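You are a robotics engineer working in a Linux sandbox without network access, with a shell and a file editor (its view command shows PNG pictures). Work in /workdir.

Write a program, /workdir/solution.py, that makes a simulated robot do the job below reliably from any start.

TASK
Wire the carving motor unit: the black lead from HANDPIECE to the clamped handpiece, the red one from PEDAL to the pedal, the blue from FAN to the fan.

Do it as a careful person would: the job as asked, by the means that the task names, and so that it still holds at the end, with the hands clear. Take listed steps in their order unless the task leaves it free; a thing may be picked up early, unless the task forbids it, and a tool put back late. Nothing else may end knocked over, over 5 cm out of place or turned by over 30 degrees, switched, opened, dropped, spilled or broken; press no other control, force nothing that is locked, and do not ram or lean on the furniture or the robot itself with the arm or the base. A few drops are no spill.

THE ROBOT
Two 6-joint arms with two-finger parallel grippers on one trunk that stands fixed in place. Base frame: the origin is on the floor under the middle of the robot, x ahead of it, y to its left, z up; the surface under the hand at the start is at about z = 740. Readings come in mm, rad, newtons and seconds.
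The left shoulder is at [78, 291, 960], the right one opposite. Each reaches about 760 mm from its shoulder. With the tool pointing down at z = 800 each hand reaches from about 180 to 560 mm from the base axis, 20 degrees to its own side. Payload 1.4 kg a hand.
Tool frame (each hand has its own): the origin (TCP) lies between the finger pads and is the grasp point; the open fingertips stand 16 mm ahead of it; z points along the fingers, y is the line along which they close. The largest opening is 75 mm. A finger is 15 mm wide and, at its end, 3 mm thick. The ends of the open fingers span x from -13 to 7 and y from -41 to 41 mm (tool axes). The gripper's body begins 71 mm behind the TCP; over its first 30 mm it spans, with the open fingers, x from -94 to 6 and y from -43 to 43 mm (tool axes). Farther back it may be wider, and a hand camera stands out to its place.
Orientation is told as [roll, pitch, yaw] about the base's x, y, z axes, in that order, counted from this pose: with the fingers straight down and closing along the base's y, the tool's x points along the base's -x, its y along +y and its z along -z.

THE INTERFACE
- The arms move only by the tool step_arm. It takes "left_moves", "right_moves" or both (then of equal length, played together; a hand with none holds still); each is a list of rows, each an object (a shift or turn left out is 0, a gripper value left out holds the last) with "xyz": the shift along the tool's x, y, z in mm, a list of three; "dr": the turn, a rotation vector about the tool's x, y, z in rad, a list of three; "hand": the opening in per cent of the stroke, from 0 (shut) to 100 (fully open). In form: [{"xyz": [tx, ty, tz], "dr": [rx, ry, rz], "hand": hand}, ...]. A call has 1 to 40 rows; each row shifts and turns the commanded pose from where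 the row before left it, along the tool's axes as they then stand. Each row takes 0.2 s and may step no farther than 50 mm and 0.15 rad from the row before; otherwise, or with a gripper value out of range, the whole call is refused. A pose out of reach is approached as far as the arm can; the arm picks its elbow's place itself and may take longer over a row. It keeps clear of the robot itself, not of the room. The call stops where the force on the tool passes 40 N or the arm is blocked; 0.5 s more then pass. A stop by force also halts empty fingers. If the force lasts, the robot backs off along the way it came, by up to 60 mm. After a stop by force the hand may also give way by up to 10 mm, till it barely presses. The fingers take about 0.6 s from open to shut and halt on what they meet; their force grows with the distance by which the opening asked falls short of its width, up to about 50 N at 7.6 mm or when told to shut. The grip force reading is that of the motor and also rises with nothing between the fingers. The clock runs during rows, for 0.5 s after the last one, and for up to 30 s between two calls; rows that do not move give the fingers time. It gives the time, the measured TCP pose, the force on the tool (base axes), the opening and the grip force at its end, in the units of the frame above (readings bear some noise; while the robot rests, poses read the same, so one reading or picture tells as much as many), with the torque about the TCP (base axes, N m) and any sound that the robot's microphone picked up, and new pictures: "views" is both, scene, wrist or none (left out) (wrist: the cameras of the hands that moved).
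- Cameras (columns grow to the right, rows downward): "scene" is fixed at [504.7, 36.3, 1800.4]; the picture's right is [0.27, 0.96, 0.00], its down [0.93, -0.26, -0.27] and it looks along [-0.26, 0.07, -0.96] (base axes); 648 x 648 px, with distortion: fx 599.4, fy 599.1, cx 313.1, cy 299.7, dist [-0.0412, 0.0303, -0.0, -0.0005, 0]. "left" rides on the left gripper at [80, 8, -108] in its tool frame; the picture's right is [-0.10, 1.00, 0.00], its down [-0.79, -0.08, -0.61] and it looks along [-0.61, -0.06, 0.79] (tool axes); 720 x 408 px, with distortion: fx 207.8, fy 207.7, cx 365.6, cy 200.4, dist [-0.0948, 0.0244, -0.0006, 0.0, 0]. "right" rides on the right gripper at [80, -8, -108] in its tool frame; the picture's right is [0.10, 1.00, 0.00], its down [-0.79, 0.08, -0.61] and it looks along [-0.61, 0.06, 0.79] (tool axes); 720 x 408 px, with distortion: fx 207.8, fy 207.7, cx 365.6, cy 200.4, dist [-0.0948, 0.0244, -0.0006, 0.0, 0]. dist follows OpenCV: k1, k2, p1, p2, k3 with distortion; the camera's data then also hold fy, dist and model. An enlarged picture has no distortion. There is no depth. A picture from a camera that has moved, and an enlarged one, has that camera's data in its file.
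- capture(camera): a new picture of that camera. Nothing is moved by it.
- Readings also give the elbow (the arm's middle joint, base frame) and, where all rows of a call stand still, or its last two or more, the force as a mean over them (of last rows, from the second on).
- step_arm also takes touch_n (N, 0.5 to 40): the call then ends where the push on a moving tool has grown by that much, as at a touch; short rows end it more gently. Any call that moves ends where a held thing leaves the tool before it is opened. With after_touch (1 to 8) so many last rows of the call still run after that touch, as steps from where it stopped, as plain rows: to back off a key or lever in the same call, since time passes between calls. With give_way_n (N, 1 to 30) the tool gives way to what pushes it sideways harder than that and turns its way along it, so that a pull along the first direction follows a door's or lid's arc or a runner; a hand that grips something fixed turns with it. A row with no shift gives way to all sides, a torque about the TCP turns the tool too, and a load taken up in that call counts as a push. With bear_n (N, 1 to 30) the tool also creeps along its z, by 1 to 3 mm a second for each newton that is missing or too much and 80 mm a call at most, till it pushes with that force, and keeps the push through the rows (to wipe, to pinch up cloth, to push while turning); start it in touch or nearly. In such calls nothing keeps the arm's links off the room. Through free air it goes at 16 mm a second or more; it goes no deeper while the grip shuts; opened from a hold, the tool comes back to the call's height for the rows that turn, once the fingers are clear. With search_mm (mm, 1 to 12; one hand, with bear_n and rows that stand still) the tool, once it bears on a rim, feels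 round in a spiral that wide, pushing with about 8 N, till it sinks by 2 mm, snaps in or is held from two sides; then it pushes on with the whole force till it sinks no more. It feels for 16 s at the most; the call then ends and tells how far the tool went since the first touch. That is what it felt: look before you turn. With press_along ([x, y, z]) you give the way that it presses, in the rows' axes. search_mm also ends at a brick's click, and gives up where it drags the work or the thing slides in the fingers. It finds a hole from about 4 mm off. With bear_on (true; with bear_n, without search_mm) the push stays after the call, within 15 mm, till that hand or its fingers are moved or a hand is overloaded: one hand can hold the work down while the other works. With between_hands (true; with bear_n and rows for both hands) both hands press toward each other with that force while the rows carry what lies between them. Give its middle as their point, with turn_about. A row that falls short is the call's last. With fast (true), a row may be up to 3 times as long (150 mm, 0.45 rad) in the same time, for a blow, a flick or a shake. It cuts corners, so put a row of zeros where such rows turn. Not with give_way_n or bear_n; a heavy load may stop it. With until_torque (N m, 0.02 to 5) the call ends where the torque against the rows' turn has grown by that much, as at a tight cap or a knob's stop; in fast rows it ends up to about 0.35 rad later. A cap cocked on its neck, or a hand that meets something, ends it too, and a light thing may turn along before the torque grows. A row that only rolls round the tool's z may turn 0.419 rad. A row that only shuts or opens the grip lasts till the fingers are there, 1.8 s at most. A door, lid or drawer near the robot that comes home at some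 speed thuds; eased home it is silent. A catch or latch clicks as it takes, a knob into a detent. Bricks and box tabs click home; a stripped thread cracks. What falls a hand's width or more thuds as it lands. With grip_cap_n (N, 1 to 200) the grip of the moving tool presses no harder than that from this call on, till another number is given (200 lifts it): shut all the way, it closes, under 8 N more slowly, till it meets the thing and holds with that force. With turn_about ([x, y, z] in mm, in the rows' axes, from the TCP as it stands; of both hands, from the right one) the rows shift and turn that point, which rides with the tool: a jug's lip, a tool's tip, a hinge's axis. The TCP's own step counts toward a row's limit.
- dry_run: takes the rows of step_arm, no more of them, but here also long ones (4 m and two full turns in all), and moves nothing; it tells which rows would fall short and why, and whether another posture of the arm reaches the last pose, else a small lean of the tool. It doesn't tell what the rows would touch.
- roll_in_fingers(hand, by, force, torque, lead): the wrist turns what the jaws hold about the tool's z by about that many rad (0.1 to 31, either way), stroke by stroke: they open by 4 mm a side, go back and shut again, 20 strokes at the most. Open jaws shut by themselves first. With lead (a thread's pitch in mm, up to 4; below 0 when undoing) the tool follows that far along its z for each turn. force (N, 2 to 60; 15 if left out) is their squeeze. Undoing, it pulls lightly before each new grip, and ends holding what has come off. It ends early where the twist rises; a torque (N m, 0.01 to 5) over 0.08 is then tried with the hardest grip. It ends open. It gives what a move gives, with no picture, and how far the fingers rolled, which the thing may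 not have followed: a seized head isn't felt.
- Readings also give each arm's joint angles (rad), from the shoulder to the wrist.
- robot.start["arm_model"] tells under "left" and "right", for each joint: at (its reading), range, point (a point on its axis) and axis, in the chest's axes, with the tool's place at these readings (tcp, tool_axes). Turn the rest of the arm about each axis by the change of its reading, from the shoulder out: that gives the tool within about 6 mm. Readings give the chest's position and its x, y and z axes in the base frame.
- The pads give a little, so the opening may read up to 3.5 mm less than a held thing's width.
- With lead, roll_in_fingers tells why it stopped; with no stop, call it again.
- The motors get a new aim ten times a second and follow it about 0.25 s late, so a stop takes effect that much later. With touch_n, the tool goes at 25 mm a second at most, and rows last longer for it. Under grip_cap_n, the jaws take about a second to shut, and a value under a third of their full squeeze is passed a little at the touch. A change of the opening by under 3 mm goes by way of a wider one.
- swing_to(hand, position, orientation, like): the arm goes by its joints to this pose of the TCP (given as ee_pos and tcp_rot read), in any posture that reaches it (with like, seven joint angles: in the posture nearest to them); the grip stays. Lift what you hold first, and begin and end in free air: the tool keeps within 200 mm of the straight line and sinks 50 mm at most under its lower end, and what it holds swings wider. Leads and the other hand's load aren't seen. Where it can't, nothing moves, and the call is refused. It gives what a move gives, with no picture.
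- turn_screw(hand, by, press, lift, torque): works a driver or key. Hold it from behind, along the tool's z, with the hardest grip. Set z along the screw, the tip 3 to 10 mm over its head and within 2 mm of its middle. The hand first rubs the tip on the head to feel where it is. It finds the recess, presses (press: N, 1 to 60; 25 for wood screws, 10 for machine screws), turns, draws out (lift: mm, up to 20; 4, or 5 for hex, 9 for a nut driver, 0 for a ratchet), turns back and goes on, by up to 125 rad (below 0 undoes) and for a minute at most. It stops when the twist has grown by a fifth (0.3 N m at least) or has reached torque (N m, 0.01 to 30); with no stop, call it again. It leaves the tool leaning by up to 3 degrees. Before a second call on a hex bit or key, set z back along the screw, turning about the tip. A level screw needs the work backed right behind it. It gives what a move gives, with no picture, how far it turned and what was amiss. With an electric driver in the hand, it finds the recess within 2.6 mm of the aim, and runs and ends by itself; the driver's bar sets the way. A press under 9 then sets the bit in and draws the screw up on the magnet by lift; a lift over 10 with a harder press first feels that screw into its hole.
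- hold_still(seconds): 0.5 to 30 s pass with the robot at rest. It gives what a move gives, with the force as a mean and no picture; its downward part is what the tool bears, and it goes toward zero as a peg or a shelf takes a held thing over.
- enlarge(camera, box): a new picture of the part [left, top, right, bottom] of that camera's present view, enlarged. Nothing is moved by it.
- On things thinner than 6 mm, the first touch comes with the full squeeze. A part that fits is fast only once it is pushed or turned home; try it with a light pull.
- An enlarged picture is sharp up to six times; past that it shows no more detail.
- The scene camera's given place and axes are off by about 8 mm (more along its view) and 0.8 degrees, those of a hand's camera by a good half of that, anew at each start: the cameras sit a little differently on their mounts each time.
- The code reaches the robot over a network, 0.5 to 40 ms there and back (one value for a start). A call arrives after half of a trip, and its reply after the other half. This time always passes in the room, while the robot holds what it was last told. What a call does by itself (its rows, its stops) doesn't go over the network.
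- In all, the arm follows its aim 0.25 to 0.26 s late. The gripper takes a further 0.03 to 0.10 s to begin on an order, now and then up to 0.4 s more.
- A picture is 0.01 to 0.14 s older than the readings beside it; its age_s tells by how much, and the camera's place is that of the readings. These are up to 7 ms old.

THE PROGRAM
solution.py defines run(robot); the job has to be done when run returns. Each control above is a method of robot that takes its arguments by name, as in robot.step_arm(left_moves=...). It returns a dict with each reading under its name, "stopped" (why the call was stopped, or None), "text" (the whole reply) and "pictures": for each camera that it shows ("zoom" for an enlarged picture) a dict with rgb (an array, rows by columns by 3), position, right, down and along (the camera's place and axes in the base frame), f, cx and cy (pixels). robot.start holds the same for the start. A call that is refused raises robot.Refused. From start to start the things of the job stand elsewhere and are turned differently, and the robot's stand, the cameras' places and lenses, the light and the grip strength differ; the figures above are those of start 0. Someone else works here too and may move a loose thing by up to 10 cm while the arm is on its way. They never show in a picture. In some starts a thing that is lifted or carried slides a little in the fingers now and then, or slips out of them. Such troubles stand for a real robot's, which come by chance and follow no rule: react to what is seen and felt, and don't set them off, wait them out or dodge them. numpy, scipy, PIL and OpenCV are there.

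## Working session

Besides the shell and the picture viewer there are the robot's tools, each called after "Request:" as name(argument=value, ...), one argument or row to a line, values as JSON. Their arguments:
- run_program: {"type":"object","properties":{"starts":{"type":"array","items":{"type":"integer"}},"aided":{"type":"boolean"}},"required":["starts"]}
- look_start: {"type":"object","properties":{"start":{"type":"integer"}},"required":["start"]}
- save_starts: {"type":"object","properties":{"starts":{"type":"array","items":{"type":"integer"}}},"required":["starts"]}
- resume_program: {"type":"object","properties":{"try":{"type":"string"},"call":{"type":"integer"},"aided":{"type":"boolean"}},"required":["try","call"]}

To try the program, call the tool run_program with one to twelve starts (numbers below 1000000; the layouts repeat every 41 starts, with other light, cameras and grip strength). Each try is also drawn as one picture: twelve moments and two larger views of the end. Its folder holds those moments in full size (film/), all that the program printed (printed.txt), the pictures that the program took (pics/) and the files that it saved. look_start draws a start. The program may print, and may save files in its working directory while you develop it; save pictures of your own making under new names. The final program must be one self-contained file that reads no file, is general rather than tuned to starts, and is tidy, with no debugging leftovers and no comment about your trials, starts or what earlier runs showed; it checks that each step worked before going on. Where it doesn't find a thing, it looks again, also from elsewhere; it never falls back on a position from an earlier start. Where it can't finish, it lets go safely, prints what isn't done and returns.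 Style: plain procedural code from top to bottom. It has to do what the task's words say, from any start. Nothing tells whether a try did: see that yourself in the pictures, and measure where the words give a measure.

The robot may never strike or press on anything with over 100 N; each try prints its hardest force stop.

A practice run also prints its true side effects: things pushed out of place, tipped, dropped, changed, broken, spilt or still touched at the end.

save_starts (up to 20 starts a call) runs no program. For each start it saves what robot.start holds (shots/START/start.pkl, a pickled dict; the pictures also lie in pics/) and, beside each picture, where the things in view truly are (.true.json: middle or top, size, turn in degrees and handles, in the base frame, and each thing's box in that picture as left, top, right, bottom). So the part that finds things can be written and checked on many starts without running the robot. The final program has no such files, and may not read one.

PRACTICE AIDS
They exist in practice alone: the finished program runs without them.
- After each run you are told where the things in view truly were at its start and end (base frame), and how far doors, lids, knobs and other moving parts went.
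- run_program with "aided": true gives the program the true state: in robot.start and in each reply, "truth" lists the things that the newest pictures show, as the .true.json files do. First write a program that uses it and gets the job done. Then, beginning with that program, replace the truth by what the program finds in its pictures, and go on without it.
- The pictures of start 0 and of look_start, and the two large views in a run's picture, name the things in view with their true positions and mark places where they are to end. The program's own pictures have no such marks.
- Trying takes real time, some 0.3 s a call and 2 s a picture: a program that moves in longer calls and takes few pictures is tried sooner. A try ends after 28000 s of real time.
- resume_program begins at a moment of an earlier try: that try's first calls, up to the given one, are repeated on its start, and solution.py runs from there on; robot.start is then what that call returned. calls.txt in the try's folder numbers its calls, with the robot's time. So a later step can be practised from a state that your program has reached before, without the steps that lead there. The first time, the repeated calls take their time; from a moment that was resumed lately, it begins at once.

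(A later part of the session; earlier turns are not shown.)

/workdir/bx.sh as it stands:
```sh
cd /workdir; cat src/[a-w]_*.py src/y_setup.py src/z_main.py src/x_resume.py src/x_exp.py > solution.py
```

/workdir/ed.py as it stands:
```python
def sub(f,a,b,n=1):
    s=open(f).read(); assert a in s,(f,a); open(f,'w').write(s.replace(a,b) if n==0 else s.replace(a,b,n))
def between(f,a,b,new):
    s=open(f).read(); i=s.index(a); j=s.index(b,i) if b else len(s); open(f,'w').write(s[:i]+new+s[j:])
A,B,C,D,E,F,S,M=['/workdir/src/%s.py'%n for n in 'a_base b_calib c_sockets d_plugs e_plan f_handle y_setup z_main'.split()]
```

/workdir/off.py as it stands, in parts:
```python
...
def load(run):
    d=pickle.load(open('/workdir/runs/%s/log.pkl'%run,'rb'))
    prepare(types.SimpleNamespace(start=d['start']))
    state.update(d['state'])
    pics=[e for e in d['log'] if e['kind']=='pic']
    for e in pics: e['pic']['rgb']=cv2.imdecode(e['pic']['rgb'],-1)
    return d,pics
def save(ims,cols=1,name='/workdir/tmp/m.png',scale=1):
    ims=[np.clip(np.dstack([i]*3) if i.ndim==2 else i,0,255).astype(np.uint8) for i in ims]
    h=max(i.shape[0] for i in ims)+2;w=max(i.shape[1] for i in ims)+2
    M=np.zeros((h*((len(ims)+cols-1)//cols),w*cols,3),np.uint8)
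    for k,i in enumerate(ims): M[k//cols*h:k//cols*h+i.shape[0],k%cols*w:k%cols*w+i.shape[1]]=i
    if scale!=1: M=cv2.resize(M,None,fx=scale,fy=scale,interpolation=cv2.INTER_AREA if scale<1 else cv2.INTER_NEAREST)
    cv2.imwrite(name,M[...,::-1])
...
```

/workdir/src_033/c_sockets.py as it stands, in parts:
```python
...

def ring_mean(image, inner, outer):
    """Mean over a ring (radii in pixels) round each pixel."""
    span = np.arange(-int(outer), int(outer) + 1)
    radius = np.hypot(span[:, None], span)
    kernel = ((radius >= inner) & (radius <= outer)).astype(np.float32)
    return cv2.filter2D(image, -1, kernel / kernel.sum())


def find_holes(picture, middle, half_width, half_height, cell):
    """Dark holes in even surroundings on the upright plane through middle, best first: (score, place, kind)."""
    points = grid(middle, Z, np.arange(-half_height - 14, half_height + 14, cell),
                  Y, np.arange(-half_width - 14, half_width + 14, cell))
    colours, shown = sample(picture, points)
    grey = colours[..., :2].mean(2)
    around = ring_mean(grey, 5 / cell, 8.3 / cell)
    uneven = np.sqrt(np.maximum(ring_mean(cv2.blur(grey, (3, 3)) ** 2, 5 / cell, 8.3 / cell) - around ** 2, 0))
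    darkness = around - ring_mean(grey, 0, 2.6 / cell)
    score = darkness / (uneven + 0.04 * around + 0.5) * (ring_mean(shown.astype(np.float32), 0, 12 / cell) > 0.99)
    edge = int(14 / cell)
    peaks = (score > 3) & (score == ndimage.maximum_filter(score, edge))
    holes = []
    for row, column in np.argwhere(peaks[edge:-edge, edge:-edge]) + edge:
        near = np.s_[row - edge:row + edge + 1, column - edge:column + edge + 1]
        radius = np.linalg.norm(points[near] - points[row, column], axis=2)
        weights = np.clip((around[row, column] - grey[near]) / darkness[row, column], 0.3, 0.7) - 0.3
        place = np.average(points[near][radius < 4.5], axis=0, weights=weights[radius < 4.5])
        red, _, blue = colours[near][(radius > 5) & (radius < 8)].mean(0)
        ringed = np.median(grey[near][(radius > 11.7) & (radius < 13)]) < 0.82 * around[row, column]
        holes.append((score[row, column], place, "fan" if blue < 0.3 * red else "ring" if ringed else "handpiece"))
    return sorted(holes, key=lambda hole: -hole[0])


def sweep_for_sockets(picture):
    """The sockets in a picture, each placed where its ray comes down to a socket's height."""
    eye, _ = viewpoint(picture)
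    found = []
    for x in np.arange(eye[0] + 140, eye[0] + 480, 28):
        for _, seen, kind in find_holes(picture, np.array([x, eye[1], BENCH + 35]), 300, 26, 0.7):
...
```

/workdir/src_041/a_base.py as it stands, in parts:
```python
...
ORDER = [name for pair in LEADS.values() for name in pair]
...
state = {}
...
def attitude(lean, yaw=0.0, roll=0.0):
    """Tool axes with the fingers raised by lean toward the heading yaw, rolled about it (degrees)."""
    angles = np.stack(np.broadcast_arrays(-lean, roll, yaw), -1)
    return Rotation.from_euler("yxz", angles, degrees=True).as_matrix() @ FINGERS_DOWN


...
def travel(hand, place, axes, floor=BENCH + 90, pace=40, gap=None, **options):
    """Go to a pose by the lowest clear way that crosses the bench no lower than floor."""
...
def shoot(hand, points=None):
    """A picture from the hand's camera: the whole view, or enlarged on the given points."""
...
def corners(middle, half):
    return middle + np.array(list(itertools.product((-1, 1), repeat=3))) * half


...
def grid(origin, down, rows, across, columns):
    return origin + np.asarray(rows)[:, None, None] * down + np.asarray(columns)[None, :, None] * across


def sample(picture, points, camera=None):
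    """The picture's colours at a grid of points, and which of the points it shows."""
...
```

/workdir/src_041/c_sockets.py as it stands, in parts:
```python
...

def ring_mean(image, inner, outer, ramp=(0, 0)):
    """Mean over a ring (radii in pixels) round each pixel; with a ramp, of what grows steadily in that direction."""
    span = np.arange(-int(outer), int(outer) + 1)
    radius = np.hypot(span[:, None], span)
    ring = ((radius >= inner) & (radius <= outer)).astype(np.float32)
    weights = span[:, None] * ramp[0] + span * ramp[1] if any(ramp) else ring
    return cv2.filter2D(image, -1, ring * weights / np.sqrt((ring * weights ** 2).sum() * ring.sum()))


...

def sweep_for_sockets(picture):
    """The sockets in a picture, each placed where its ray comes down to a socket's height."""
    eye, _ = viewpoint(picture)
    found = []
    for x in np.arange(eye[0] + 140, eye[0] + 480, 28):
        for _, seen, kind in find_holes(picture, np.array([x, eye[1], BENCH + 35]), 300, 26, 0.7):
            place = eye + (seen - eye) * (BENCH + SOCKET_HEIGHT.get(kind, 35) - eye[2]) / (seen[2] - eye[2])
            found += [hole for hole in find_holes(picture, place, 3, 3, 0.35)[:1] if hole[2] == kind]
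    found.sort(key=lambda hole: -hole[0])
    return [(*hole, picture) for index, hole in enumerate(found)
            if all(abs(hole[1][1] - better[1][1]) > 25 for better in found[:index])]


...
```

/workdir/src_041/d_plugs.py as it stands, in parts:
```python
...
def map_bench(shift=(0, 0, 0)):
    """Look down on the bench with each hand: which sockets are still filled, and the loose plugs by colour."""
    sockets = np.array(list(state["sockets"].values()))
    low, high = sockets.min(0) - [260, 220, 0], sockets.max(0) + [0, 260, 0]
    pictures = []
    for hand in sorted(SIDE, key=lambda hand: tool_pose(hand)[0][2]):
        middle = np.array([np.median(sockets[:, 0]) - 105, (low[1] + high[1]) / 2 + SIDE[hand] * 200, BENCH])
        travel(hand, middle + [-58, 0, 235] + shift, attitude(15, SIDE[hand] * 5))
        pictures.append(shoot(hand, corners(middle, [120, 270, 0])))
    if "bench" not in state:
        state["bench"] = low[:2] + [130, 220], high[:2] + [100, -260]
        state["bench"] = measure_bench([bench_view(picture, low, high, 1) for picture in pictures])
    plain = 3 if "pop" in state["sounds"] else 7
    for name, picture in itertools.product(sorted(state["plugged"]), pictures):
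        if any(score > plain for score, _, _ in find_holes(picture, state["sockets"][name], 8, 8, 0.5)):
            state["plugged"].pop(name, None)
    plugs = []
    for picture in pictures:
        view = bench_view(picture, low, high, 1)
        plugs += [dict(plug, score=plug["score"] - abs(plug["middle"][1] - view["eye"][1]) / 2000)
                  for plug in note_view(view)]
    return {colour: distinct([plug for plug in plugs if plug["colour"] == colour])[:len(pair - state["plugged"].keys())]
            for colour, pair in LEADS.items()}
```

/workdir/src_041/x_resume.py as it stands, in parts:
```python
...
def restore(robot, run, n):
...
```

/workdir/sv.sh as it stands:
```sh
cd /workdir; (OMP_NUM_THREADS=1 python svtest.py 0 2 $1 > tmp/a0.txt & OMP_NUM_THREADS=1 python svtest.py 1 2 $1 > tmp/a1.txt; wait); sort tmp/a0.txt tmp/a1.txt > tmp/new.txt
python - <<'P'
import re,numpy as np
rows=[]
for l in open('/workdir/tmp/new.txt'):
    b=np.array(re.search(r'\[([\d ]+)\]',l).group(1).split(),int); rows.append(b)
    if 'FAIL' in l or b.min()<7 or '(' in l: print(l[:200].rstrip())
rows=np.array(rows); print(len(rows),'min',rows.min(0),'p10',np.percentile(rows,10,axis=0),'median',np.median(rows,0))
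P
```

```bash
cd /workdir && grep -n "pick\|hoist" runs/042_start40/trace.txt runs/042_start122/trace.txt | cut -c1-150; grep -A1 "pick()" runs/042_start40/trace.txt | grep grasp; cat > src/x_exp.py <<'E'
def run(robot):
    restore(robot, '042_start73', 60); ims = []
    for p, a in (([300, 30, 830], attitude(30)), ([335, -30, 830], attitude(30, 60))):
        travel('right', np.array(p, float), a, gap=75); ims.append(shoot('right', corners([335, 35, 745], [40, 50, 5]))['rgb'])
    cv2.imwrite('strip.png', np.hstack(ims)[..., ::-1])
E
sed -i 's/restore(robot, .042_start73., 60); ims = \[\]/restore(robot, "042_start73", 60); ims = []; park("left")/' src/x_exp.py; sh bx.sh
```

```text
runs/042_start40/trace.txt:10:#69 t=114 pick() -> ([-6.9  0.  19.3], [-0.8 -0.   0.6])
runs/042_start40/trace.txt:13:#74 t=162 hoist(handpiece) -> None
runs/042_start40/trace.txt:29:#107 t=208 pick() -> ([-2.9 -0.  18.1], [-0.7  0.   0.7])
runs/042_start40/trace.txt:46:#141 t=259 pick() -> ([-10.4  -0.   18.9], [-0.9  0.   0.5])
runs/042_start40/trace.txt:49:#146 t=308 hoist(pedal) -> None
runs/042_start40/trace.txt:65:#182 t=359 pick() -> ([-4.1 -0.  19.1], [-0.7 -0.   0.7])
runs/042_start122/trace.txt:10:#70 t=115 pick() -> ([-5.1 -0.  18.6], [-0.8  0.   0.6])
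runs/042_start122/trace.txt:13:#75 t=163 hoist(handpiece) -> None
runs/042_start122/trace.txt:29:#110 t=212 pick() -> ([-2.5 -0.  17.7], [-0.7 -0.   0.7])
runs/042_start122/trace.txt:46:#142 t=259 pick() -> ([-11.7   0.   19.1], [-0.9  0.   0.5])
runs/042_start122/trace.txt:49:#147 t=308 hoist(pedal) -> None
runs/042_start122/trace.txt:66:#182 t=361 pick() -> ([ 3.2  0.  13.3], [-0.7  0.   0.7])
runs/042_start122/trace.txt:77:#198 t=384 pick() -> ([-3.8  0.  19.5], [-0.7 -0.   0.7])
      grasp ['right', 36, 15, 0, 0, 0]
      grasp ['right', 44, 15, 0, 0, 0]
      grasp ['right', 27, 18, 0, 0, 0]
      grasp ['right', 44, 15, 0, 0, 0]
```

Request:
resume_program(
  try="042_start73",
  call=60,
  aided=false,
)

```text
start 73: the program ran to its end; ended at 104 s after 5 calls; force stops 0; side effects: none; picture: runs/044_start73/film.png
truly, at the start (base frame, mm): red lead middle [304.0, -91.0, 744.0]; red plug middle [349.0, 134.0, 752.0], turned 10.0 degrees; red plug middle [280.0, -319.0, 747.0], turned 145.0 degrees; blue lead middle [358.0, 199.0, 743.0]; blue plug middle [323.0, 427.0, 747.0], turned 97.0 degrees; blue plug middle [393.0, -28.0, 747.0], turned 115.0 degrees; black lead middle [331.0, 61.0, 743.0]; black plug middle [299.0, 284.0, 747.0], turned -173.0 degrees; black plug middle [353.0, -164.0, 747.0], turned -79.0 degrees; carving motor unit middle [521.0, 60.0, 800.0], turned -90.0 degrees; clamped handpiece middle [505.0, -150.0, 772.0], turned -90.0 degrees; dust fan middle [529.0, 320.0, 837.0], turned -90.0 degrees; speed pedal middle [517.0, -290.0, 765.0], turned -90.0 degrees
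truly, at the end (base frame, mm): red lead middle [304.0, -91.0, 744.0]; red plug middle [349.0, 134.0, 752.0], turned 10.0 degrees; red plug middle [280.0, -319.0, 747.0], turned 145.0 degrees; blue lead middle [358.0, 199.0, 743.0]; blue plug middle [323.0, 427.0, 747.0], turned 97.0 degrees; blue plug middle [393.0, -28.0, 747.0], turned 115.0 degrees; black lead middle [331.0, 61.0, 743.0]; black plug middle [299.0, 284.0, 747.0], turned -173.0 degrees; black plug middle [353.0, -164.0, 747.0], turned -79.0 degrees; carving motor unit middle [521.0, 60.0, 800.0], turned -90.0 degrees; clamped handpiece middle [505.0, -150.0, 772.0], turned -90.0 degrees; gold ball burr middle [325.0, 545.0, 770.0], turned -90.0 degrees; blue taper burr middle [325.0, 585.0, 771.0], turned -90.0 degrees; ribbed lock ring middle [170.0, 550.0, 755.0], turned -90.0 degrees; burr block middle [325.0, 585.0, 750.0], turned -90.0 degrees; collet spindle middle [325.0, 625.0, 789.0], turned -90.0 degrees
```

View /workdir/runs/044_start73/strip.png

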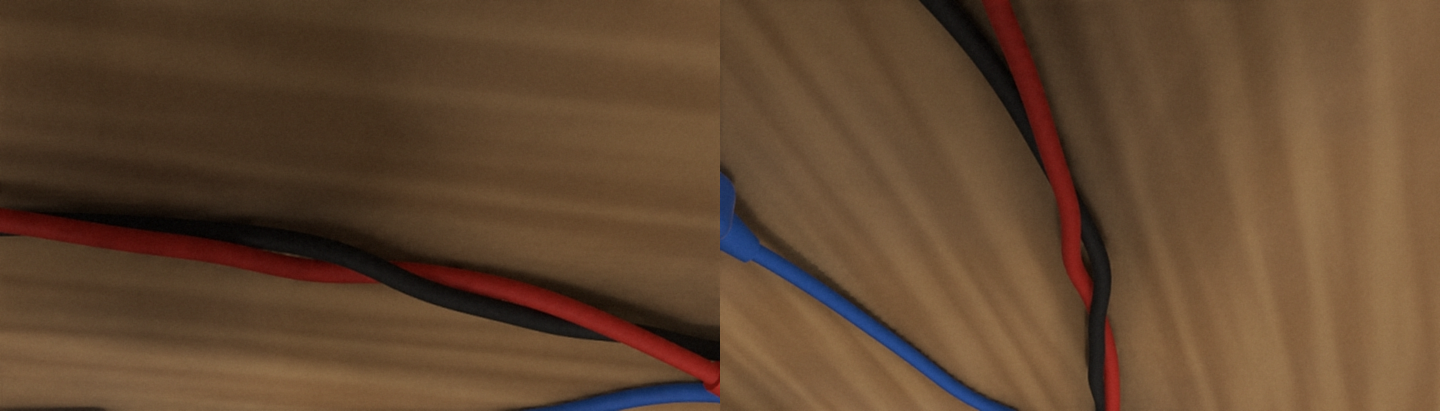

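```bash
cd /workdir && cat > t65.py <<'E'
import pickle,glob,sys,numpy as np,collections,itertools
np.set_printoptions(precision=0,suppress=True,linewidth=200)
cnt=collections.Counter()
for f in sorted(glob.glob('runs/*/log.pkl')):
    r=f.split('/')[1]
    if int(r[:3])<30: continue
    d=pickle.load(open(f,'rb')); seq=[]; last=None
    for e in d['log']:
        if e['kind']=='pic' and e['by']=='look_near': last=e
        if e['kind']=='pic' and e['by']=='sight_socket' and (not seq or seq[-1]): seq.append([])
        if e['kind']=='aim': e['look']=last; seq[-1].append(e)
    for g in seq:
        if not g: continue
        cnt[len(g),bool(g[-1].get('ok'))]+=1
        if (len(g)>1 or not g[-1].get('ok')) and g[0]['true']:
            a=g[0]; t=a['true']; lk=a['look']; tt=min([x for x in lk['truth'] if x['name']==t['name']],key=lambda x:np.linalg.norm(np.array(x['centre'])-lk['points'].mean(0)))
            print(r,a['n'],a['name'],a['hand'],len(g),g[-1].get('ok'),'held tilt',t['tilt'],np.array(t['centre'])+[25,0,0]-a['tsock'],'lying',tt['tilt'],tt['centre'][2])
print(sorted(cnt.items()))
E
python t65.py; cat /tmp/bash_jobs.1000/a1e122e53039/stdout
```

```text
030_start128 290 FAN left 2 True held tilt 93 [-10.  -1.   0.] lying 90 747.0
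030_start92 302 FAN left 2 True held tilt 92 [-6. -2. -1.] lying 90 747.0
031_start52 301 FAN left 4 True held tilt 93 [-6. -3.  1.] lying 90 747.0
031_start54 196 PEDAL left 4 True held tilt 84 [-4. -3.  4.] lying 82 749.0
031_start59 300 FAN left 2 True held tilt 92 [-12.  -1.   0.] lying 90 747.0
032_start135 394 PEDAL right 2 True held tilt 84 [-10.   2.   2.] lying 82 749.0
035_start110 115 HANDPIECE left 6 False held tilt 90 [  0.   1. -12.] lying 90 747.0
036_start144 182 pedal right 3 True held tilt 91 [-8. -2. -3.] lying 90 747.0
036_start147 84 handpiece left 5 True held tilt 92 [-6.  1.  0.] lying 90 747.0
036_start148 83 HANDPIECE right 2 True held tilt 93 [-8.  1.  2.] lying 90 747.0
036_start148 231 PEDAL right 2 True held tilt 92 [-6.  1.  1.] lying 90 747.0
036_start150 131 HANDPIECE left 2 True held tilt 91 [ 0.  1. -8.] lying 90 747.0
036_start154 156 pedal right 3 True held tilt 97 [-8. -2.  1.] lying 90 747.0
036_start69 225 PEDAL right 2 True held tilt 92 [-6. -1.  0.] lying 90 747.0
037_start168 508 FAN left 4 True held tilt 95 [-12.   0. -10.] lying 90 747.0
037_start168 628 FAN left 6 False held tilt 95 [-12.   0. -12.] lying 90 747.0
037_start174 253 fan left 2 True held tilt 91 [ 0. -2. -3.] lying 90 747.0
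037_start177 81 HANDPIECE right 2 True held tilt 92 [-10.   0.   1.] lying 90 747.0
042_start32 154 HANDPIECE left 6 False held tilt 105 [-6.  1.  5.] lying 90 747.0
042_start73 202 PEDAL right 6 False held tilt 88 [-26.  -1.   3.] lying 93 754.0
[((1, True), 471), ((2, True), 10), ((3, True), 2), ((4, True), 3), ((5, True), 1), ((6, False), 4)]
1.5G	pol
```

```bash
cd /workdir && free -g | head -2; cat > t66.py <<'E'
import pickle,glob,numpy as np
K=[]
for f in sorted(glob.glob('pol/*.pkl')):
    R=pickle.load(open(f,'rb')); C=np.array([r['c'] for r in R]); L=np.log(C[...,:2].mean(3,dtype=np.float32)+5)
    step=np.maximum(L[:,6:8].mean(1),L[:,10:13].mean(1))-L[:,2:5].mean(1)
    keep=np.percentile(step,10,axis=1)>0.06
    K+=[r for r,k in zip(R,keep) if k]
print(len(K)); pickle.dump(K,open('pol.pkl','wb'))
E
python t66.py; rm -rf pol; cat > t67.py <<'E'
import pickle,numpy as np,collections,sys
np.set_printoptions(precision=1,suppress=True,linewidth=200)
K=pickle.load(open('pol.pkl','rb')); C=np.array([r['c'] for r in K]).astype(np.float32); G=C[...,:2].mean(3); L=np.log(G+5)
by=np.array([r['by'] for r in K]); dist=np.array([r['dist'] for r in K]); name=np.array([r['name'] for r in K]); plugged=np.array([r['plugged'] for r in K])
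RAD=np.arange(0.25,14,0.5); ANG=np.radians(np.arange(0,360,15))
def band(A,a,b): return A[:,(RAD>a)&(RAD<b)]
def report(tag,S,verbose=False):
    best=collections.defaultdict(float); per=collections.defaultdict(float)
    for r,s in zip(K,S):
        if r['by']=='survey' and r['dist']<25: best[r['run'],r['name']]=max(best[r['run'],r['name']],s)
    lo=sorted((s,k) for k,s in best.items())
    fs=np.sort(S[(by=='survey')&(dist>25)])[::-1]
    si=S[(by=='sight_socket')&(dist>9)]; pm=S[(by=='map_bench')&plugged]
    em=collections.defaultdict(float)
    for r,s in zip(K,S):
        if r['by']=='map_bench' and not r['plugged']: em[r['run'],r['name']]=max(em[r['run'],r['name']],s)
    print(tag,'true low',np.array([s for s,_ in lo])[[0,1,2,4,9,30,390]],'false',fs[[0,1,4,9,30]],'plugged',np.sort(pm)[::-1][[0,1,4,9]],'empty',np.percentile(list(em.values()),[0,1,5,50]))
    if verbose: print(lo[:6])
def old():
    f=band(G,5,8.3); ar=f.mean((1,2)); sh=np.hypot((f*np.cos(ANG)).mean((1,2)),(f*np.sin(ANG)).mean((1,2)))*2**.5
    un=np.sqrt(np.maximum(f.var((1,2))-sh**2,0)); return (np.maximum(ar,band(G,3.2,4).mean((1,2)))-band(G,0.7,2.6).mean((1,2))-sh)/(un+.04*ar+.5)
def new(q=10,a=1,b=1,c=0.04,w=0):
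    near,far=band(L,5,6.5).mean(1),band(L,7,8.5).mean(1); col=band(L,3.2,4).mean(1); ins=band(L,1,2.6).mean(1)
    step=np.maximum(col,near)-ins; face=(near+far)/2
    rad=np.sqrt(((far-near)**2).mean(1)); ang=np.sqrt(((face-np.roll(face,1,1))**2).mean(1))
    return np.percentile(step,q,axis=1)/(a*rad+b*ang+c+w*step.mean(1))
if __name__=='__main__':
    report('old',old(),1)
    for kw in [dict(),dict(q=0),dict(q=25),dict(a=2,b=0),dict(a=0,b=2),dict(c=.02),dict(c=.01,w=.04),dict(c=0,w=.05,q=0)]: report(str(kw),new(**kw))
E
python t67.py
```

```text
               total        used        free      shared  buff/cache   available
Mem:               3           0           1           0           2           3
156134
old true low [ 2.2  4.   4.7  6.4  7.6  9.  12.4] false [4.4 4.2 3.9 3.5 2.9] plugged [11.7 11.6  1.5  1.5] empty [ 0.1  3.8  5.2 10.2]
[(np.float64(2.1651858426692505), ('042_start36', 'handpiece')), (np.float64(3.9609711696873844), ('040_start227', 'pedal')), (np.float64(4.695734956760275), ('031_start54', 'pedal')), (np.float64(5.621787102059875), ('036_start152', 'pedal')), (np.float64(6.392118648838729), ('042_start36', 'PEDAL')), (np.float64(6.720411065677756), ('036_start69', 'pedal'))]
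{} true low [ 2.8  6.3  6.3  6.8  7.2  8.7 17.6] false [2.4 2.3 2.1 1.9 1.8] plugged [13.9 11.9  1.   0.9] empty [ 0.2  2.8  4.2 11.5]
{'q': 0} true low [ 2.5  5.8  6.1  6.3  6.9  8.3 17.2] false [2.2 2.1 1.9 1.7 1.5] plugged [13.5 11.4  0.7  0.7] empty [ 0.2  2.5  3.8 11.1]
{'q': 25} true low [ 3.   6.8  6.8  7.1  7.6  9.2 18.1] false [4.  3.  2.6 2.4 2.1] plugged [15.  13.6  1.6  1.4] empty [ 0.2  3.2  4.5 12.2]
{'a': 2, 'b': 0} true low [ 2.5  5.8  5.9  6.2  6.8  8.4 17. ] false [3.3 3.  2.2 2.1 1.9] plugged [13.7 10.7  1.1  1. ] empty [ 0.2  2.5  3.7 10.8]
{'a': 0, 'b': 2} true low [ 3.1  6.9  6.9  7.5  8.2 10.  19. ] false [5.4 5.  4.8 4.5 3.9] plugged [14.2 13.4  1.3  1.1] empty [ 0.2  3.2  4.9 12.7]
{'c': 0.02} true low [ 3.   7.1  7.5  7.7  9.2 11.1 25.3] false [2.9 2.4 2.2 2.1 1.9] plugged [20.7 18.   1.   1. ] empty [ 0.2  3.5  5.4 16. ]
{'c': 0.01, 'w': 0.04} true low [ 2.8  5.5  5.7  6.   7.   8.1 13.6] false [2.7 2.2 2.1 2.  1.8] plugged [12.  10.4  1.   0.9] empty [ 0.2  3.3  4.9 10.5]
{'c': 0, 'w': 0.05, 'q': 0} true low [ 2.6  5.1  5.4  5.6  6.8  7.7 12.9] false [2.5 2.1 1.9 1.7 1.5] plugged [11.7 10.   0.8  0.7] empty [ 0.2  3.3  4.8 10.1]
```

```bash
cd /workdir && cat > t68.py <<'E'
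from t67 import *
def v2(q=0,r=50,c=0.03,stat='pct',mx=True):
    near,far=band(L,5,6.5).mean(1),band(L,7,8.5).mean(1); col=band(L,3.2,4).mean(1); ins=band(L,1,2.6).mean(1)
    step=(np.maximum(col,near) if mx else col)-ins
    rough=np.abs(far-near)+np.abs(far-np.roll(far,1,1))
    return np.percentile(step,q,axis=1)/((np.percentile(rough,r,axis=1) if stat=='pct' else rough.mean(1))+c)
if __name__=='__main__':
  for kw in [dict(stat='mean'),dict(stat='mean',q=10),dict(r=50),dict(r=65),dict(r=65,q=10),dict(r=75),dict(r=65,mx=False),dict(stat='mean',mx=False),dict(r=65,c=.02)]: report(str(kw),v2(**kw))
E
python t68.py
```

```text
{'stat': 'mean'} true low [ 3.1  6.4  7.2  7.5  8.1 10.  21.5] false [3.7 3.1 2.6 2.2 2. ] plugged [16.6 13.9  0.9  0.9] empty [ 0.2  3.1  4.7 13.6]
{'stat': 'mean', 'q': 10} true low [ 3.4  7.   7.3  8.   8.6 10.5 22. ] false [4.2 3.5 3.  2.8 2.5] plugged [17.1 14.6  1.2  1.1] empty [ 0.3  3.5  5.2 14.1]
{'r': 50} true low [ 4.2  7.   7.6  7.9  8.3 10.9 22.7] false [8.2 7.4 6.2 5.6 4.6] plugged [17.  14.3  1.2  1.1] empty [ 0.5  3.4  4.9 14.4]
{'r': 65} true low [ 3.2  5.5  6.   6.4  7.5  9.2 20.6] false [5.5 5.2 4.7 3.6 2.5] plugged [15.8 12.9  1.   0.8] empty [ 0.4  2.8  4.3 13. ]
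{'r': 65, 'q': 10} true low [ 3.5  6.1  6.3  6.8  7.7  9.8 21.1] false [8.1 8.1 6.8 6.  4.8] plugged [16.3 13.5  1.4  1.1] empty [ 0.5  3.1  4.9 13.5]
{'r': 75} true low [ 2.6  4.8  5.6  5.7  6.9  8.5 19.2] false [3.2 3.  2.7 2.3 1.7] plugged [14.8 12.4  0.9  0.7] empty [ 0.2  2.6  4.  12. ]
{'r': 65, 'mx': False} true low [ 3.2  4.8  5.7  6.   6.8  8.6 17.2] false [3.1 3.1 2.4 2.1 1.9] plugged [11.4 10.   0.6  0.5] empty [0.  2.3 3.6 9.5]
{'stat': 'mean', 'mx': False} true low [ 3.1  6.2  6.3  6.6  7.5  9.2 18. ] false [2.7 2.3 2.2 2.  1.8] plugged [12.  10.8  0.5  0.5] empty [0.  2.6 3.9 9.9]
{'r': 65, 'c': 0.02} true low [ 3.3  5.9  6.3  6.9  8.3 10.3 25.2] false [6.2 5.7 5.1 4.2 2.7] plugged [19.5 15.9  1.   0.9] empty [ 0.4  3.1  5.  15.5]
```

```bash
cd /workdir && cat > t69.py <<'E'
from t67 import *
def v3(ch=(1,1,0),k=None,c=0.03,off=5,inner=(1,2.6),outer=(3.2,4),lin=False):
    G=C@(np.array(ch,np.float32)/sum(ch)); L=np.log(G+off)
    if lin: L=G/(band(G,5,8.5).mean((1,2),keepdims=True)+off)
    near,far=band(L,5,6.5).mean(1),band(L,7,8.5).mean(1); step=band(L,*outer).mean(1)-band(L,*inner).mean(1)
    rough=np.abs(far-near)+np.abs(far-np.roll(far,1,1))
    return (step.min(1) if k is None else step.mean(1)-k*step.std(1))/(rough.mean(1)+c)
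if __name__=='__main__':
  for kw in [dict(),dict(ch=(1,1,1)),dict(ch=(0,1,0)),dict(k=1.5),dict(k=1.5,ch=(1,1,1)),dict(k=2,ch=(1,1,1)),dict(ch=(1,1,1),inner=(2,3),outer=(3.5,4)),dict(ch=(1,1,1),inner=(1.5,2.6),outer=(3.5,4),k=1.5),dict(ch=(1,1,1),inner=(1.5,2.6),outer=(3.5,4.5),k=1.5),dict(ch=(1,1,1),lin=True)]: report(str(kw),v3(**kw))
  S=v3(); m=(by=='survey')&(dist<25)&(S>3)
  face=band(C,5,8).mean((1,2)); wood=np.array([r.get('wood',[1,1,1]) for r in K]); med=np.array([r.get('med',[1,1,1]) for r in K])
  ring=np.median(band(G,11.7,13),axis=(1,2))/band(G,5,8.3).mean((1,2))
  for n in ('HANDPIECE','PEDAL','FAN','pedal','handpiece','fan'):
    q=m&(name==n); np.set_printoptions(precision=2)
    print(n,*[np.percentile(v[q],[0,1,50,99,100]) for v in (face[:,2]/face[:,0]/(wood[:,2]/wood[:,0]),face[:,2]/face[:,0]/(med[:,2]/med[:,0]),face[:,2]/face[:,1]/(med[:,2]/med[:,1]),ring)])
E
python t69.py
```

```text
bash: 12360 Killed                     python t69.py
```

```bash
cd /workdir && python - <<'E'
import pickle,numpy as np
K=pickle.load(open('pol.pkl','rb')); out=[]
for i in range(0,len(K),10000):
    R=K[i:i+10000]; C=np.array([r['c'] for r in R]); L=np.log(C[...,:2].mean(3,dtype=np.float32)+5)
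    near,far=L[:,10:13].mean(1),L[:,14:17].mean(1); step=np.maximum(L[:,6:8].mean(1),near)-L[:,2:5].mean(1)
    s=np.percentile(step,15,axis=1)/((np.abs(far-near)+np.abs(far-np.roll(far,1,1))).mean(1)+.03)
    out+=[r for r,k in zip(R,s>0.7) if k]
print(len(out)); pickle.dump(out,open('pol.pkl','wb'))
E
python t69.py
```

```text
58288
{} true low [ 3.1  6.2  6.3  6.6  7.5  9.2 18. ] false [2.7 2.3 2.2 2.  1.8] plugged [12.  10.8  0.5  0.5] empty [1.8 2.7 3.9 9.9]
{'ch': (1, 1, 1)} true low [ 3.3  6.4  6.7  7.   7.8  9.8 18.5] false [2.3 2.3 2.1 2.  1.8] plugged [12.3 10.9  0.6  0.4] empty [1.8 2.8 4.  9.6]
{'ch': (0, 1, 0)} true low [ 3.3  6.7  6.8  7.   7.5  9.7 18.6] false [2.3 2.3 2.1 2.  1.8] plugged [12.  11.4  0.6  0.5] empty [ 1.8  2.8  4.1 10.1]
{'k': 1.5} true low [ 3.4  6.5  6.9  7.1  7.9  9.7 18.3] false [3.  2.7 2.3 2.1 1.9] plugged [12.3 11.7  0.6  0.5] empty [ 1.9  2.9  4.  10.1]
{'k': 1.5, 'ch': (1, 1, 1)} true low [ 3.6  6.9  7.1  7.4  8.2 10.2 18.8] false [2.5 2.4 2.3 2.1 1.9] plugged [12.6 11.8  0.6  0.6] empty [ 1.8  3.   4.1 10. ]
{'k': 2, 'ch': (1, 1, 1)} true low [ 3.4  6.6  6.6  6.8  7.7  9.8 18.2] false [2.3 2.2 2.1 2.  1.8] plugged [11.7 10.6  0.4  0.4] empty [1.6 2.7 3.7 9.2]
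{'ch': (1, 1, 1), 'inner': (2, 3), 'outer': (3.5, 4)} true low [ 3.4  3.9  4.2  4.8  5.5  6.5 14.5] false [1.3 1.2 1.1 1.  0.9] plugged [7.  6.3 0.3 0.3] empty [0.8 1.4 2.1 5.7]
{'ch': (1, 1, 1), 'inner': (1.5, 2.6), 'outer': (3.5, 4), 'k': 1.5} true low [ 4.   7.3  7.5  8.1  8.3 10.2 19.6] false [2.2 2.1 2.  1.9 1.7] plugged [11.8 10.6  0.6  0.5] empty [1.5 2.6 3.7 9.3]
{'ch': (1, 1, 1), 'inner': (1.5, 2.6), 'outer': (3.5, 4.5), 'k': 1.5} true low [ 3.5  7.   7.1  8.3  8.6 10.1 20.1] false [2.3 2.2 1.9 1.8 1.6] plugged [12.6 11.   0.6  0.6] empty [1.6 2.8 4.  9.9]
{'ch': (1, 1, 1), 'lin': True} true low [ 2.3  2.6  2.6  3.2  5.3  6.4 10.5] false [2.5 2.4 2.3 2.1 1.9] plugged [7.  7.  0.4 0.3] empty [1.6 2.1 3.  5.5]
HANDPIECE [0.98 1.28 1.58 1.88 2.15] [0.99 1.2  1.55 1.87 2.07] [0.99 1.13 1.27 1.45 1.52] [0.31 0.33 0.45 1.   1.02]
PEDAL [0.93 1.34 1.59 1.85 1.92] [0.96 1.13 1.56 1.83 1.98] [0.96 1.16 1.27 1.42 1.51] [0.31 0.33 0.45 1.   1.03]
FAN [0.85 1.01 1.56 1.9  2.15] [0.94 1.06 1.53 1.87 2.09] [1.   1.13 1.26 1.45 1.52] [0.3  0.33 0.46 1.   1.03]
pedal [0.81 0.82 1.5  1.88 2.06] [0.81 0.83 1.45 1.74 1.88] [1.07 1.08 1.22 1.36 1.43] [0.23 0.26 0.36 0.46 0.48]
handpiece [0.72 1.04 1.38 1.68 1.8 ] [0.73 0.88 1.33 1.63 1.72] [0.95 1.01 1.15 1.29 1.35] [0.82 0.93 0.99 1.05 1.06]
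fan [0.17 0.2  0.31 0.61 0.71] [0.16 0.19 0.3  0.59 0.72] [0.2  0.24 0.37 0.58 0.66] [0.96 0.97 1.   1.02 1.04]
```

```bash
cd /workdir && python - <<'E'
exec(open('ed.py').read())
between(C,'def ring_mean','def sweep_for_sockets','''def ring_mean(image, inner, outer):
    """Mean over a ring (radii in pixels) round each pixel."""
    span = np.arange(-int(outer), int(outer) + 1)
    radius = np.hypot(span[:, None], span)
    ring = ((radius >= inner) & (radius <= outer)).astype(np.float32)
    return cv2.filter2D(image, -1, ring / ring.sum())


def judge_hole(picture, place):
    """How plainly a dark hole with a bright collar lies there in a smooth face, and of what kind the face is."""
    angles = np.radians(np.arange(0, 360, 15))
    radii = np.array([1.7, 2.3, 3.6, 3.9, 5.3, 6.2, 7.3, 8.2, 11.9, 12.7])[:, None, None]
    colours, shown = sample(picture, place + radii * (np.outer(np.cos(angles), Y) + np.outer(np.sin(angles), Z)))
    inside, collar, near, far, beyond = np.log(colours.mean(2) + 5).reshape(5, 2, -1).mean(1)
    contrast, roughness = collar - inside, np.abs(far - near) + np.abs(far - np.roll(far, 1))
    score = shown.all() * (contrast.mean() - 1.5 * contrast.std()) / (roughness.mean() + 0.03)
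    _, green, blue = colours[4:8].mean((0, 1)) / (np.median(picture["rgb"][::8, ::8], axis=(0, 1)) + 1)
    return score, place, "fan" if blue < 0.8 * green else "ring" if np.median(far - beyond) > 0.2 else "handpiece"


def find_holes(picture, middle, half_width, half_height, cell):
    """The sockets' holes on the upright plane through middle, best first: (score, place, kind)."""
    points = grid(middle, Z, np.arange(-half_height - 4, half_height + 4, cell),
                  Y, np.arange(-half_width - 4, half_width + 4, cell))
    light = np.log(sample(picture, points)[0].mean(2) + 5)
    collar, squares = (ring_mean(image, 3.2 / cell, 4 / cell) for image in (light, light ** 2))
    rim = collar - ring_mean(light, 2 / cell, 3 / cell)
    edge, half = int(4 / cell), int(2 / cell)
    peaks = (rim > 0.1) & (rim ** 2 > 0.5 * (squares - collar ** 2)) & (rim == ndimage.maximum_filter(rim, 2 * edge))
    holes = []
    for row, column in np.argwhere(peaks[edge:-edge, edge:-edge]) + edge:
        near = np.s_[row - half:row + half + 1, column - half:column + half + 1]
        holes.append(judge_hole(picture, points[near][rim[near] >= np.percentile(rim[near], 93)].mean(0)))
    return sorted((hole for hole in holes if hole[0] > 2.5), key=lambda hole: -hole[0])


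''')
sub(D,'''    plain = 3 if "pop" in state["sounds"] else 7
''','')
sub(D,'''        if any(score > plain for score, _, _ in find_holes(picture, state["sockets"][name], 8, 8, 0.5)):''','''        if find_holes(picture, state["sockets"][name], 8, 8, 0.5):''')
E
time sh sv.sh
```

```text
042_start36 OK [ 9  9 12  4 11 15] 18
130 min [ 9  9 12  4  7  9] p10 [17.  18.  17.  11.  10.9 12. ] median [22.  22.5 21.5 17.  17.  18. ]
real	2m1.693s
user	3m53.908s
sys	0m5.822s
```

```bash
cd /workdir && cat > t70.py <<'E'
exec(open('off.py').read())
import collections
cv2.setNumThreads(1)
old=dict(globals()); exec(open('src_041/c_sockets.py').read(),old)
D=collections.defaultdict(list); cnt=collections.Counter(); E=collections.defaultdict(list)
for f in sorted(glob.glob('svc/*.pkl'))[int(sys.argv[1])::2]:
    d=pickle.load(open(f,'rb')); state.clear(); state.update(d['state']); pair={}
    for k,e in enumerate(d['others']):
        p=e['pic']; p['rgb']=cv2.imdecode(p['rgb'],-1); state['errors']=e['errors']
        if not e['sockets']: continue
        if e['by']=='sight_socket':
            nm=min(e['sockets'],key=lambda k:np.linalg.norm(e['sockets'][k]-e['points'].mean(0)))
            a=find_holes(p,e['sockets'][nm],14,14,.3); b=old['find_holes'](p,e['sockets'][nm],14,14,.3)
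            cnt[nm,bool(a),bool(b)]+=1
            if a and b: D[nm].append(a[0][1]-b[0][1])
            if a and not b and np.linalg.norm(a[0][1]-e['sockets'][nm])>7: print('new only',f,e['n'],a[0][0],a[0][1]-e['sockets'][nm])
        else:
            for nm in e['sockets']:
                a=find_holes(p,e['sockets'][nm],8,8,.5)
                if a and nm in e['plugged']: print('plugged',f,e['n'],nm,a[0][0])
                if nm not in e['plugged']:
                    if nm in pair: E[nm].append(max(pair.pop(nm),a[0][0] if a else 0))
                    else: pair[nm]=a[0][0] if a else 0
np.set_printoptions(precision=2)
for n in ORDER: print(n,np.mean(D[n],0),np.std(D[n],0),np.abs(D[n]).max(0),[cnt[n,a,b] for a in(True,False) for b in(True,False)],np.mean(np.array(E[n])>0).round(3),np.percentile(E[n],[5,50]))
E
(OMP_NUM_THREADS=1 python t70.py 0 > tmp/a0.txt & OMP_NUM_THREADS=1 python t70.py 1 > tmp/a1.txt; wait); cat tmp/a0.txt tmp/a1.txt
```

```text
plugged svc/016_start10.pkl 234 HANDPIECE 13.649334
plugged svc/016_start10.pkl 236 HANDPIECE 12.174038
HANDPIECE [-0.   -0.01 -0.01] [0.   0.09 0.06] [0.   0.45 0.3 ] [118, 6, 1, 7] 0.965 [ 4.34 10.59]
handpiece [-0.  0. -0.] [0.   0.05 0.03] [0.   0.11 0.1 ] [122, 0, 6, 6] 0.853 [0.   4.73]
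PEDAL [-0.   -0.01 -0.  ] [0.   0.08 0.07] [0.   0.25 0.33] [106, 2, 1, 13] 0.975 [ 6.07 10.75]
pedal [-0.   -0.01 -0.  ] [0.   0.06 0.06] [0.   0.25 0.28] [125, 13, 2, 6] 0.934 [0.   5.89]
FAN [-0.   -0.01  0.  ] [0.   0.07 0.06] [0.   0.3  0.28] [130, 2, 0, 2] 0.991 [ 6.72 10.86]
fan [-0.   -0.01 -0.  ] [0.   0.06 0.08] [0.   0.12 0.54] [88, 8, 0, 18] 0.998 [3.85 6.76]
HANDPIECE [-0.   -0.01 -0.  ] [0.   0.07 0.06] [0.   0.35 0.44] [119, 6, 0, 7] 0.945 [ 0.   10.59]
handpiece [ 0.   -0.    0.01] [0.   0.05 0.04] [0.   0.11 0.1 ] [114, 0, 8, 8] 0.861 [0.  4.7]
PEDAL [-0.   -0.01 -0.01] [0.   0.09 0.07] [0.   0.37 0.34] [110, 2, 3, 10] 0.969 [ 4.8  10.08]
pedal [ 0.   -0.01 -0.  ] [0.   0.07 0.06] [0.  0.3 0.4] [117, 12, 1, 7] 0.939 [0.   6.32]
FAN [-0.  0.  0.] [0.   0.06 0.06] [0.   0.23 0.24] [113, 1, 0, 0] 0.979 [ 5.2  10.43]
fan [-0.    0.   -0.01] [0.   0.05 0.07] [0.   0.14 0.33] [92, 5, 0, 19] 0.982 [4.38 6.58]
```

```bash
cd /workdir && cat > t71.py <<'E'
exec(open('off.py').read())
old=dict(globals()); exec(open('src_041/c_sockets.py').read(),old); ims=[]
for f in sorted(glob.glob('svc/*.pkl')):
    d=pickle.load(open(f,'rb')); state.clear(); state.update(d['state']); pair={}
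    for k,e in enumerate(d['others']):
        if e['by']!='sight_socket' or not e['sockets']: continue
        p=e['pic']; state['errors']=e['errors']
        nm=min(e['sockets'],key=lambda k:np.linalg.norm(e['sockets'][k]-e['points'].mean(0)))
        p['rgb']=cv2.imdecode(p['rgb'],-1)
        if not find_holes(p,e['sockets'][nm],14,14,.3) and old['find_holes'](p,e['sockets'][nm],14,14,.3):
            ims.append(sample(p,grid(e['sockets'][nm],-Z,np.arange(-20,20,.3),-Y,np.arange(-20,20,.3)))[0]*1.5)
save(ims,8)
E
python t71.py
```

```text
(no output)
```

View /workdir/tmp/m.png

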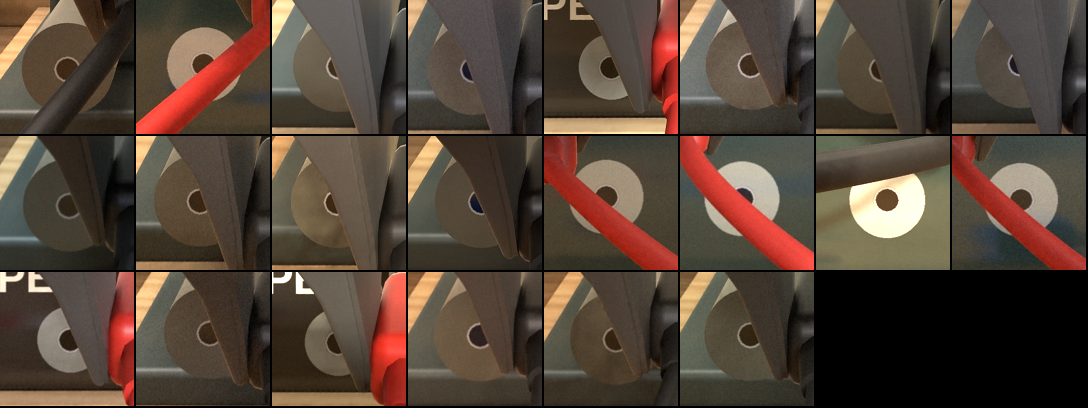

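```bash
cd /workdir && cat runs/*/trace.txt | grep -o "heard: [^']*" | sort | uniq -c; grep -n -A8 "#188 t=356 landing" runs/042_start73/trace.txt | cut -c1-330; python - <<'E'
import pickle,numpy as np
d=pickle.load(open('runs/042_start73/log.pkl','rb'))
for e in d['log']:
    if e['kind']=='call' and 186<=e['n']<=196: r=e['reply']; print(e['n'],e['name'],r['time'],r['right_ee_pos'],r['right_contact_force'],r['right_finger_gap'],r.get('heard'),r['stopped'])
E
```

```text
     33 heard: pop
    753 heard: snap
     11 heard: thud
      2 heard: thud, thud
      1 heard: thud, thud, thud, thud
87:#188 t=356 landing_spot(pedal) -> [ 394.4 -250.7  747.5]
88-   #189 360.3 ['heard: pop', "stopped in row 5 (right hand): the force on the tool changed by as much as was asked; the commanded pose now lies on the row's line, as far along as the tool got"]
89-#195 t=392 hoist(PEDAL) -> None
90-#199 t=396 sight_socket(right, PEDAL) -> [477.4 -19.2 781.1]
91-#202 t=405 line_up(right) -> 0.90
92-      true tip [-25.5  -1.    3. ] 88 model [-11.9  -1.4   2.4]
93-#219 t=422 press_home(right) -> None
94-      path -6.9,3,-0 0.1,1,2 1.4,0,1 4.8,-0,2 7.5,-0,3 7.9,-0,3 7.6,1,2 8.7,-0,2 9.7,-1,3 11.4,-1,5 11.9,-2,3 12.5,-2,4 12.9,-1,6 13.8,-1,5 15.8,-0,6 10.0,2,2
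95-#224 t=435 line_up(right) -> 1.74
186 step_arm 352.3 [336.5, 16.3, 757.0] [-1.8, -2.2, 2.9] 27.9 None None
187 step_arm 354.1 [339.1, 16.8, 757.4] [-2.3, 2.7, 2.8] 14.8 None None
188 step_arm 355.8 [335.9, 14.8, 783.8] [0.0, -0.2, -4.2] 14.1 None None
189 step_arm 360.3 [349.2, 5.6, 859.2] [-1.0, 0.4, 1.5] 13.9 pop stopped in row 5 (right hand): the force on the tool changed by as much as was asked; the commanded pose now lies on the row's line, as far along as the tool got
190 swing_to 361.0 [349.5, 6.0, 859.6] [0.3, -0.2, 0.2] 13.9 None None
191 step_arm 369.7 [409.4, -182.9, 1161.6] [-2.1, 0.9, -6.9] 13.9 None None
192 step_arm 373.4 [441.5, -237.1, 1253.6] [-2.6, 1.6, -9.9] 13.9 None None
193 hold_still 381.9 [441.5, -237.2, 1254.5] [-2.6, 1.8, -8.9] 13.9 None None
194 step_arm 387.1 [436.1, -235.9, 1110.7] [2.8, -0.2, 1.9] 13.9 None None
195 step_arm 391.6 [397.7, -55.8, 945.4] [-2.8, -3.8, -1.1] 13.9 None None
196 step_arm 394.4 [405.7, 11.8, 821.4] [-2.2, -4.0, 0.1] 13.9 None None
```

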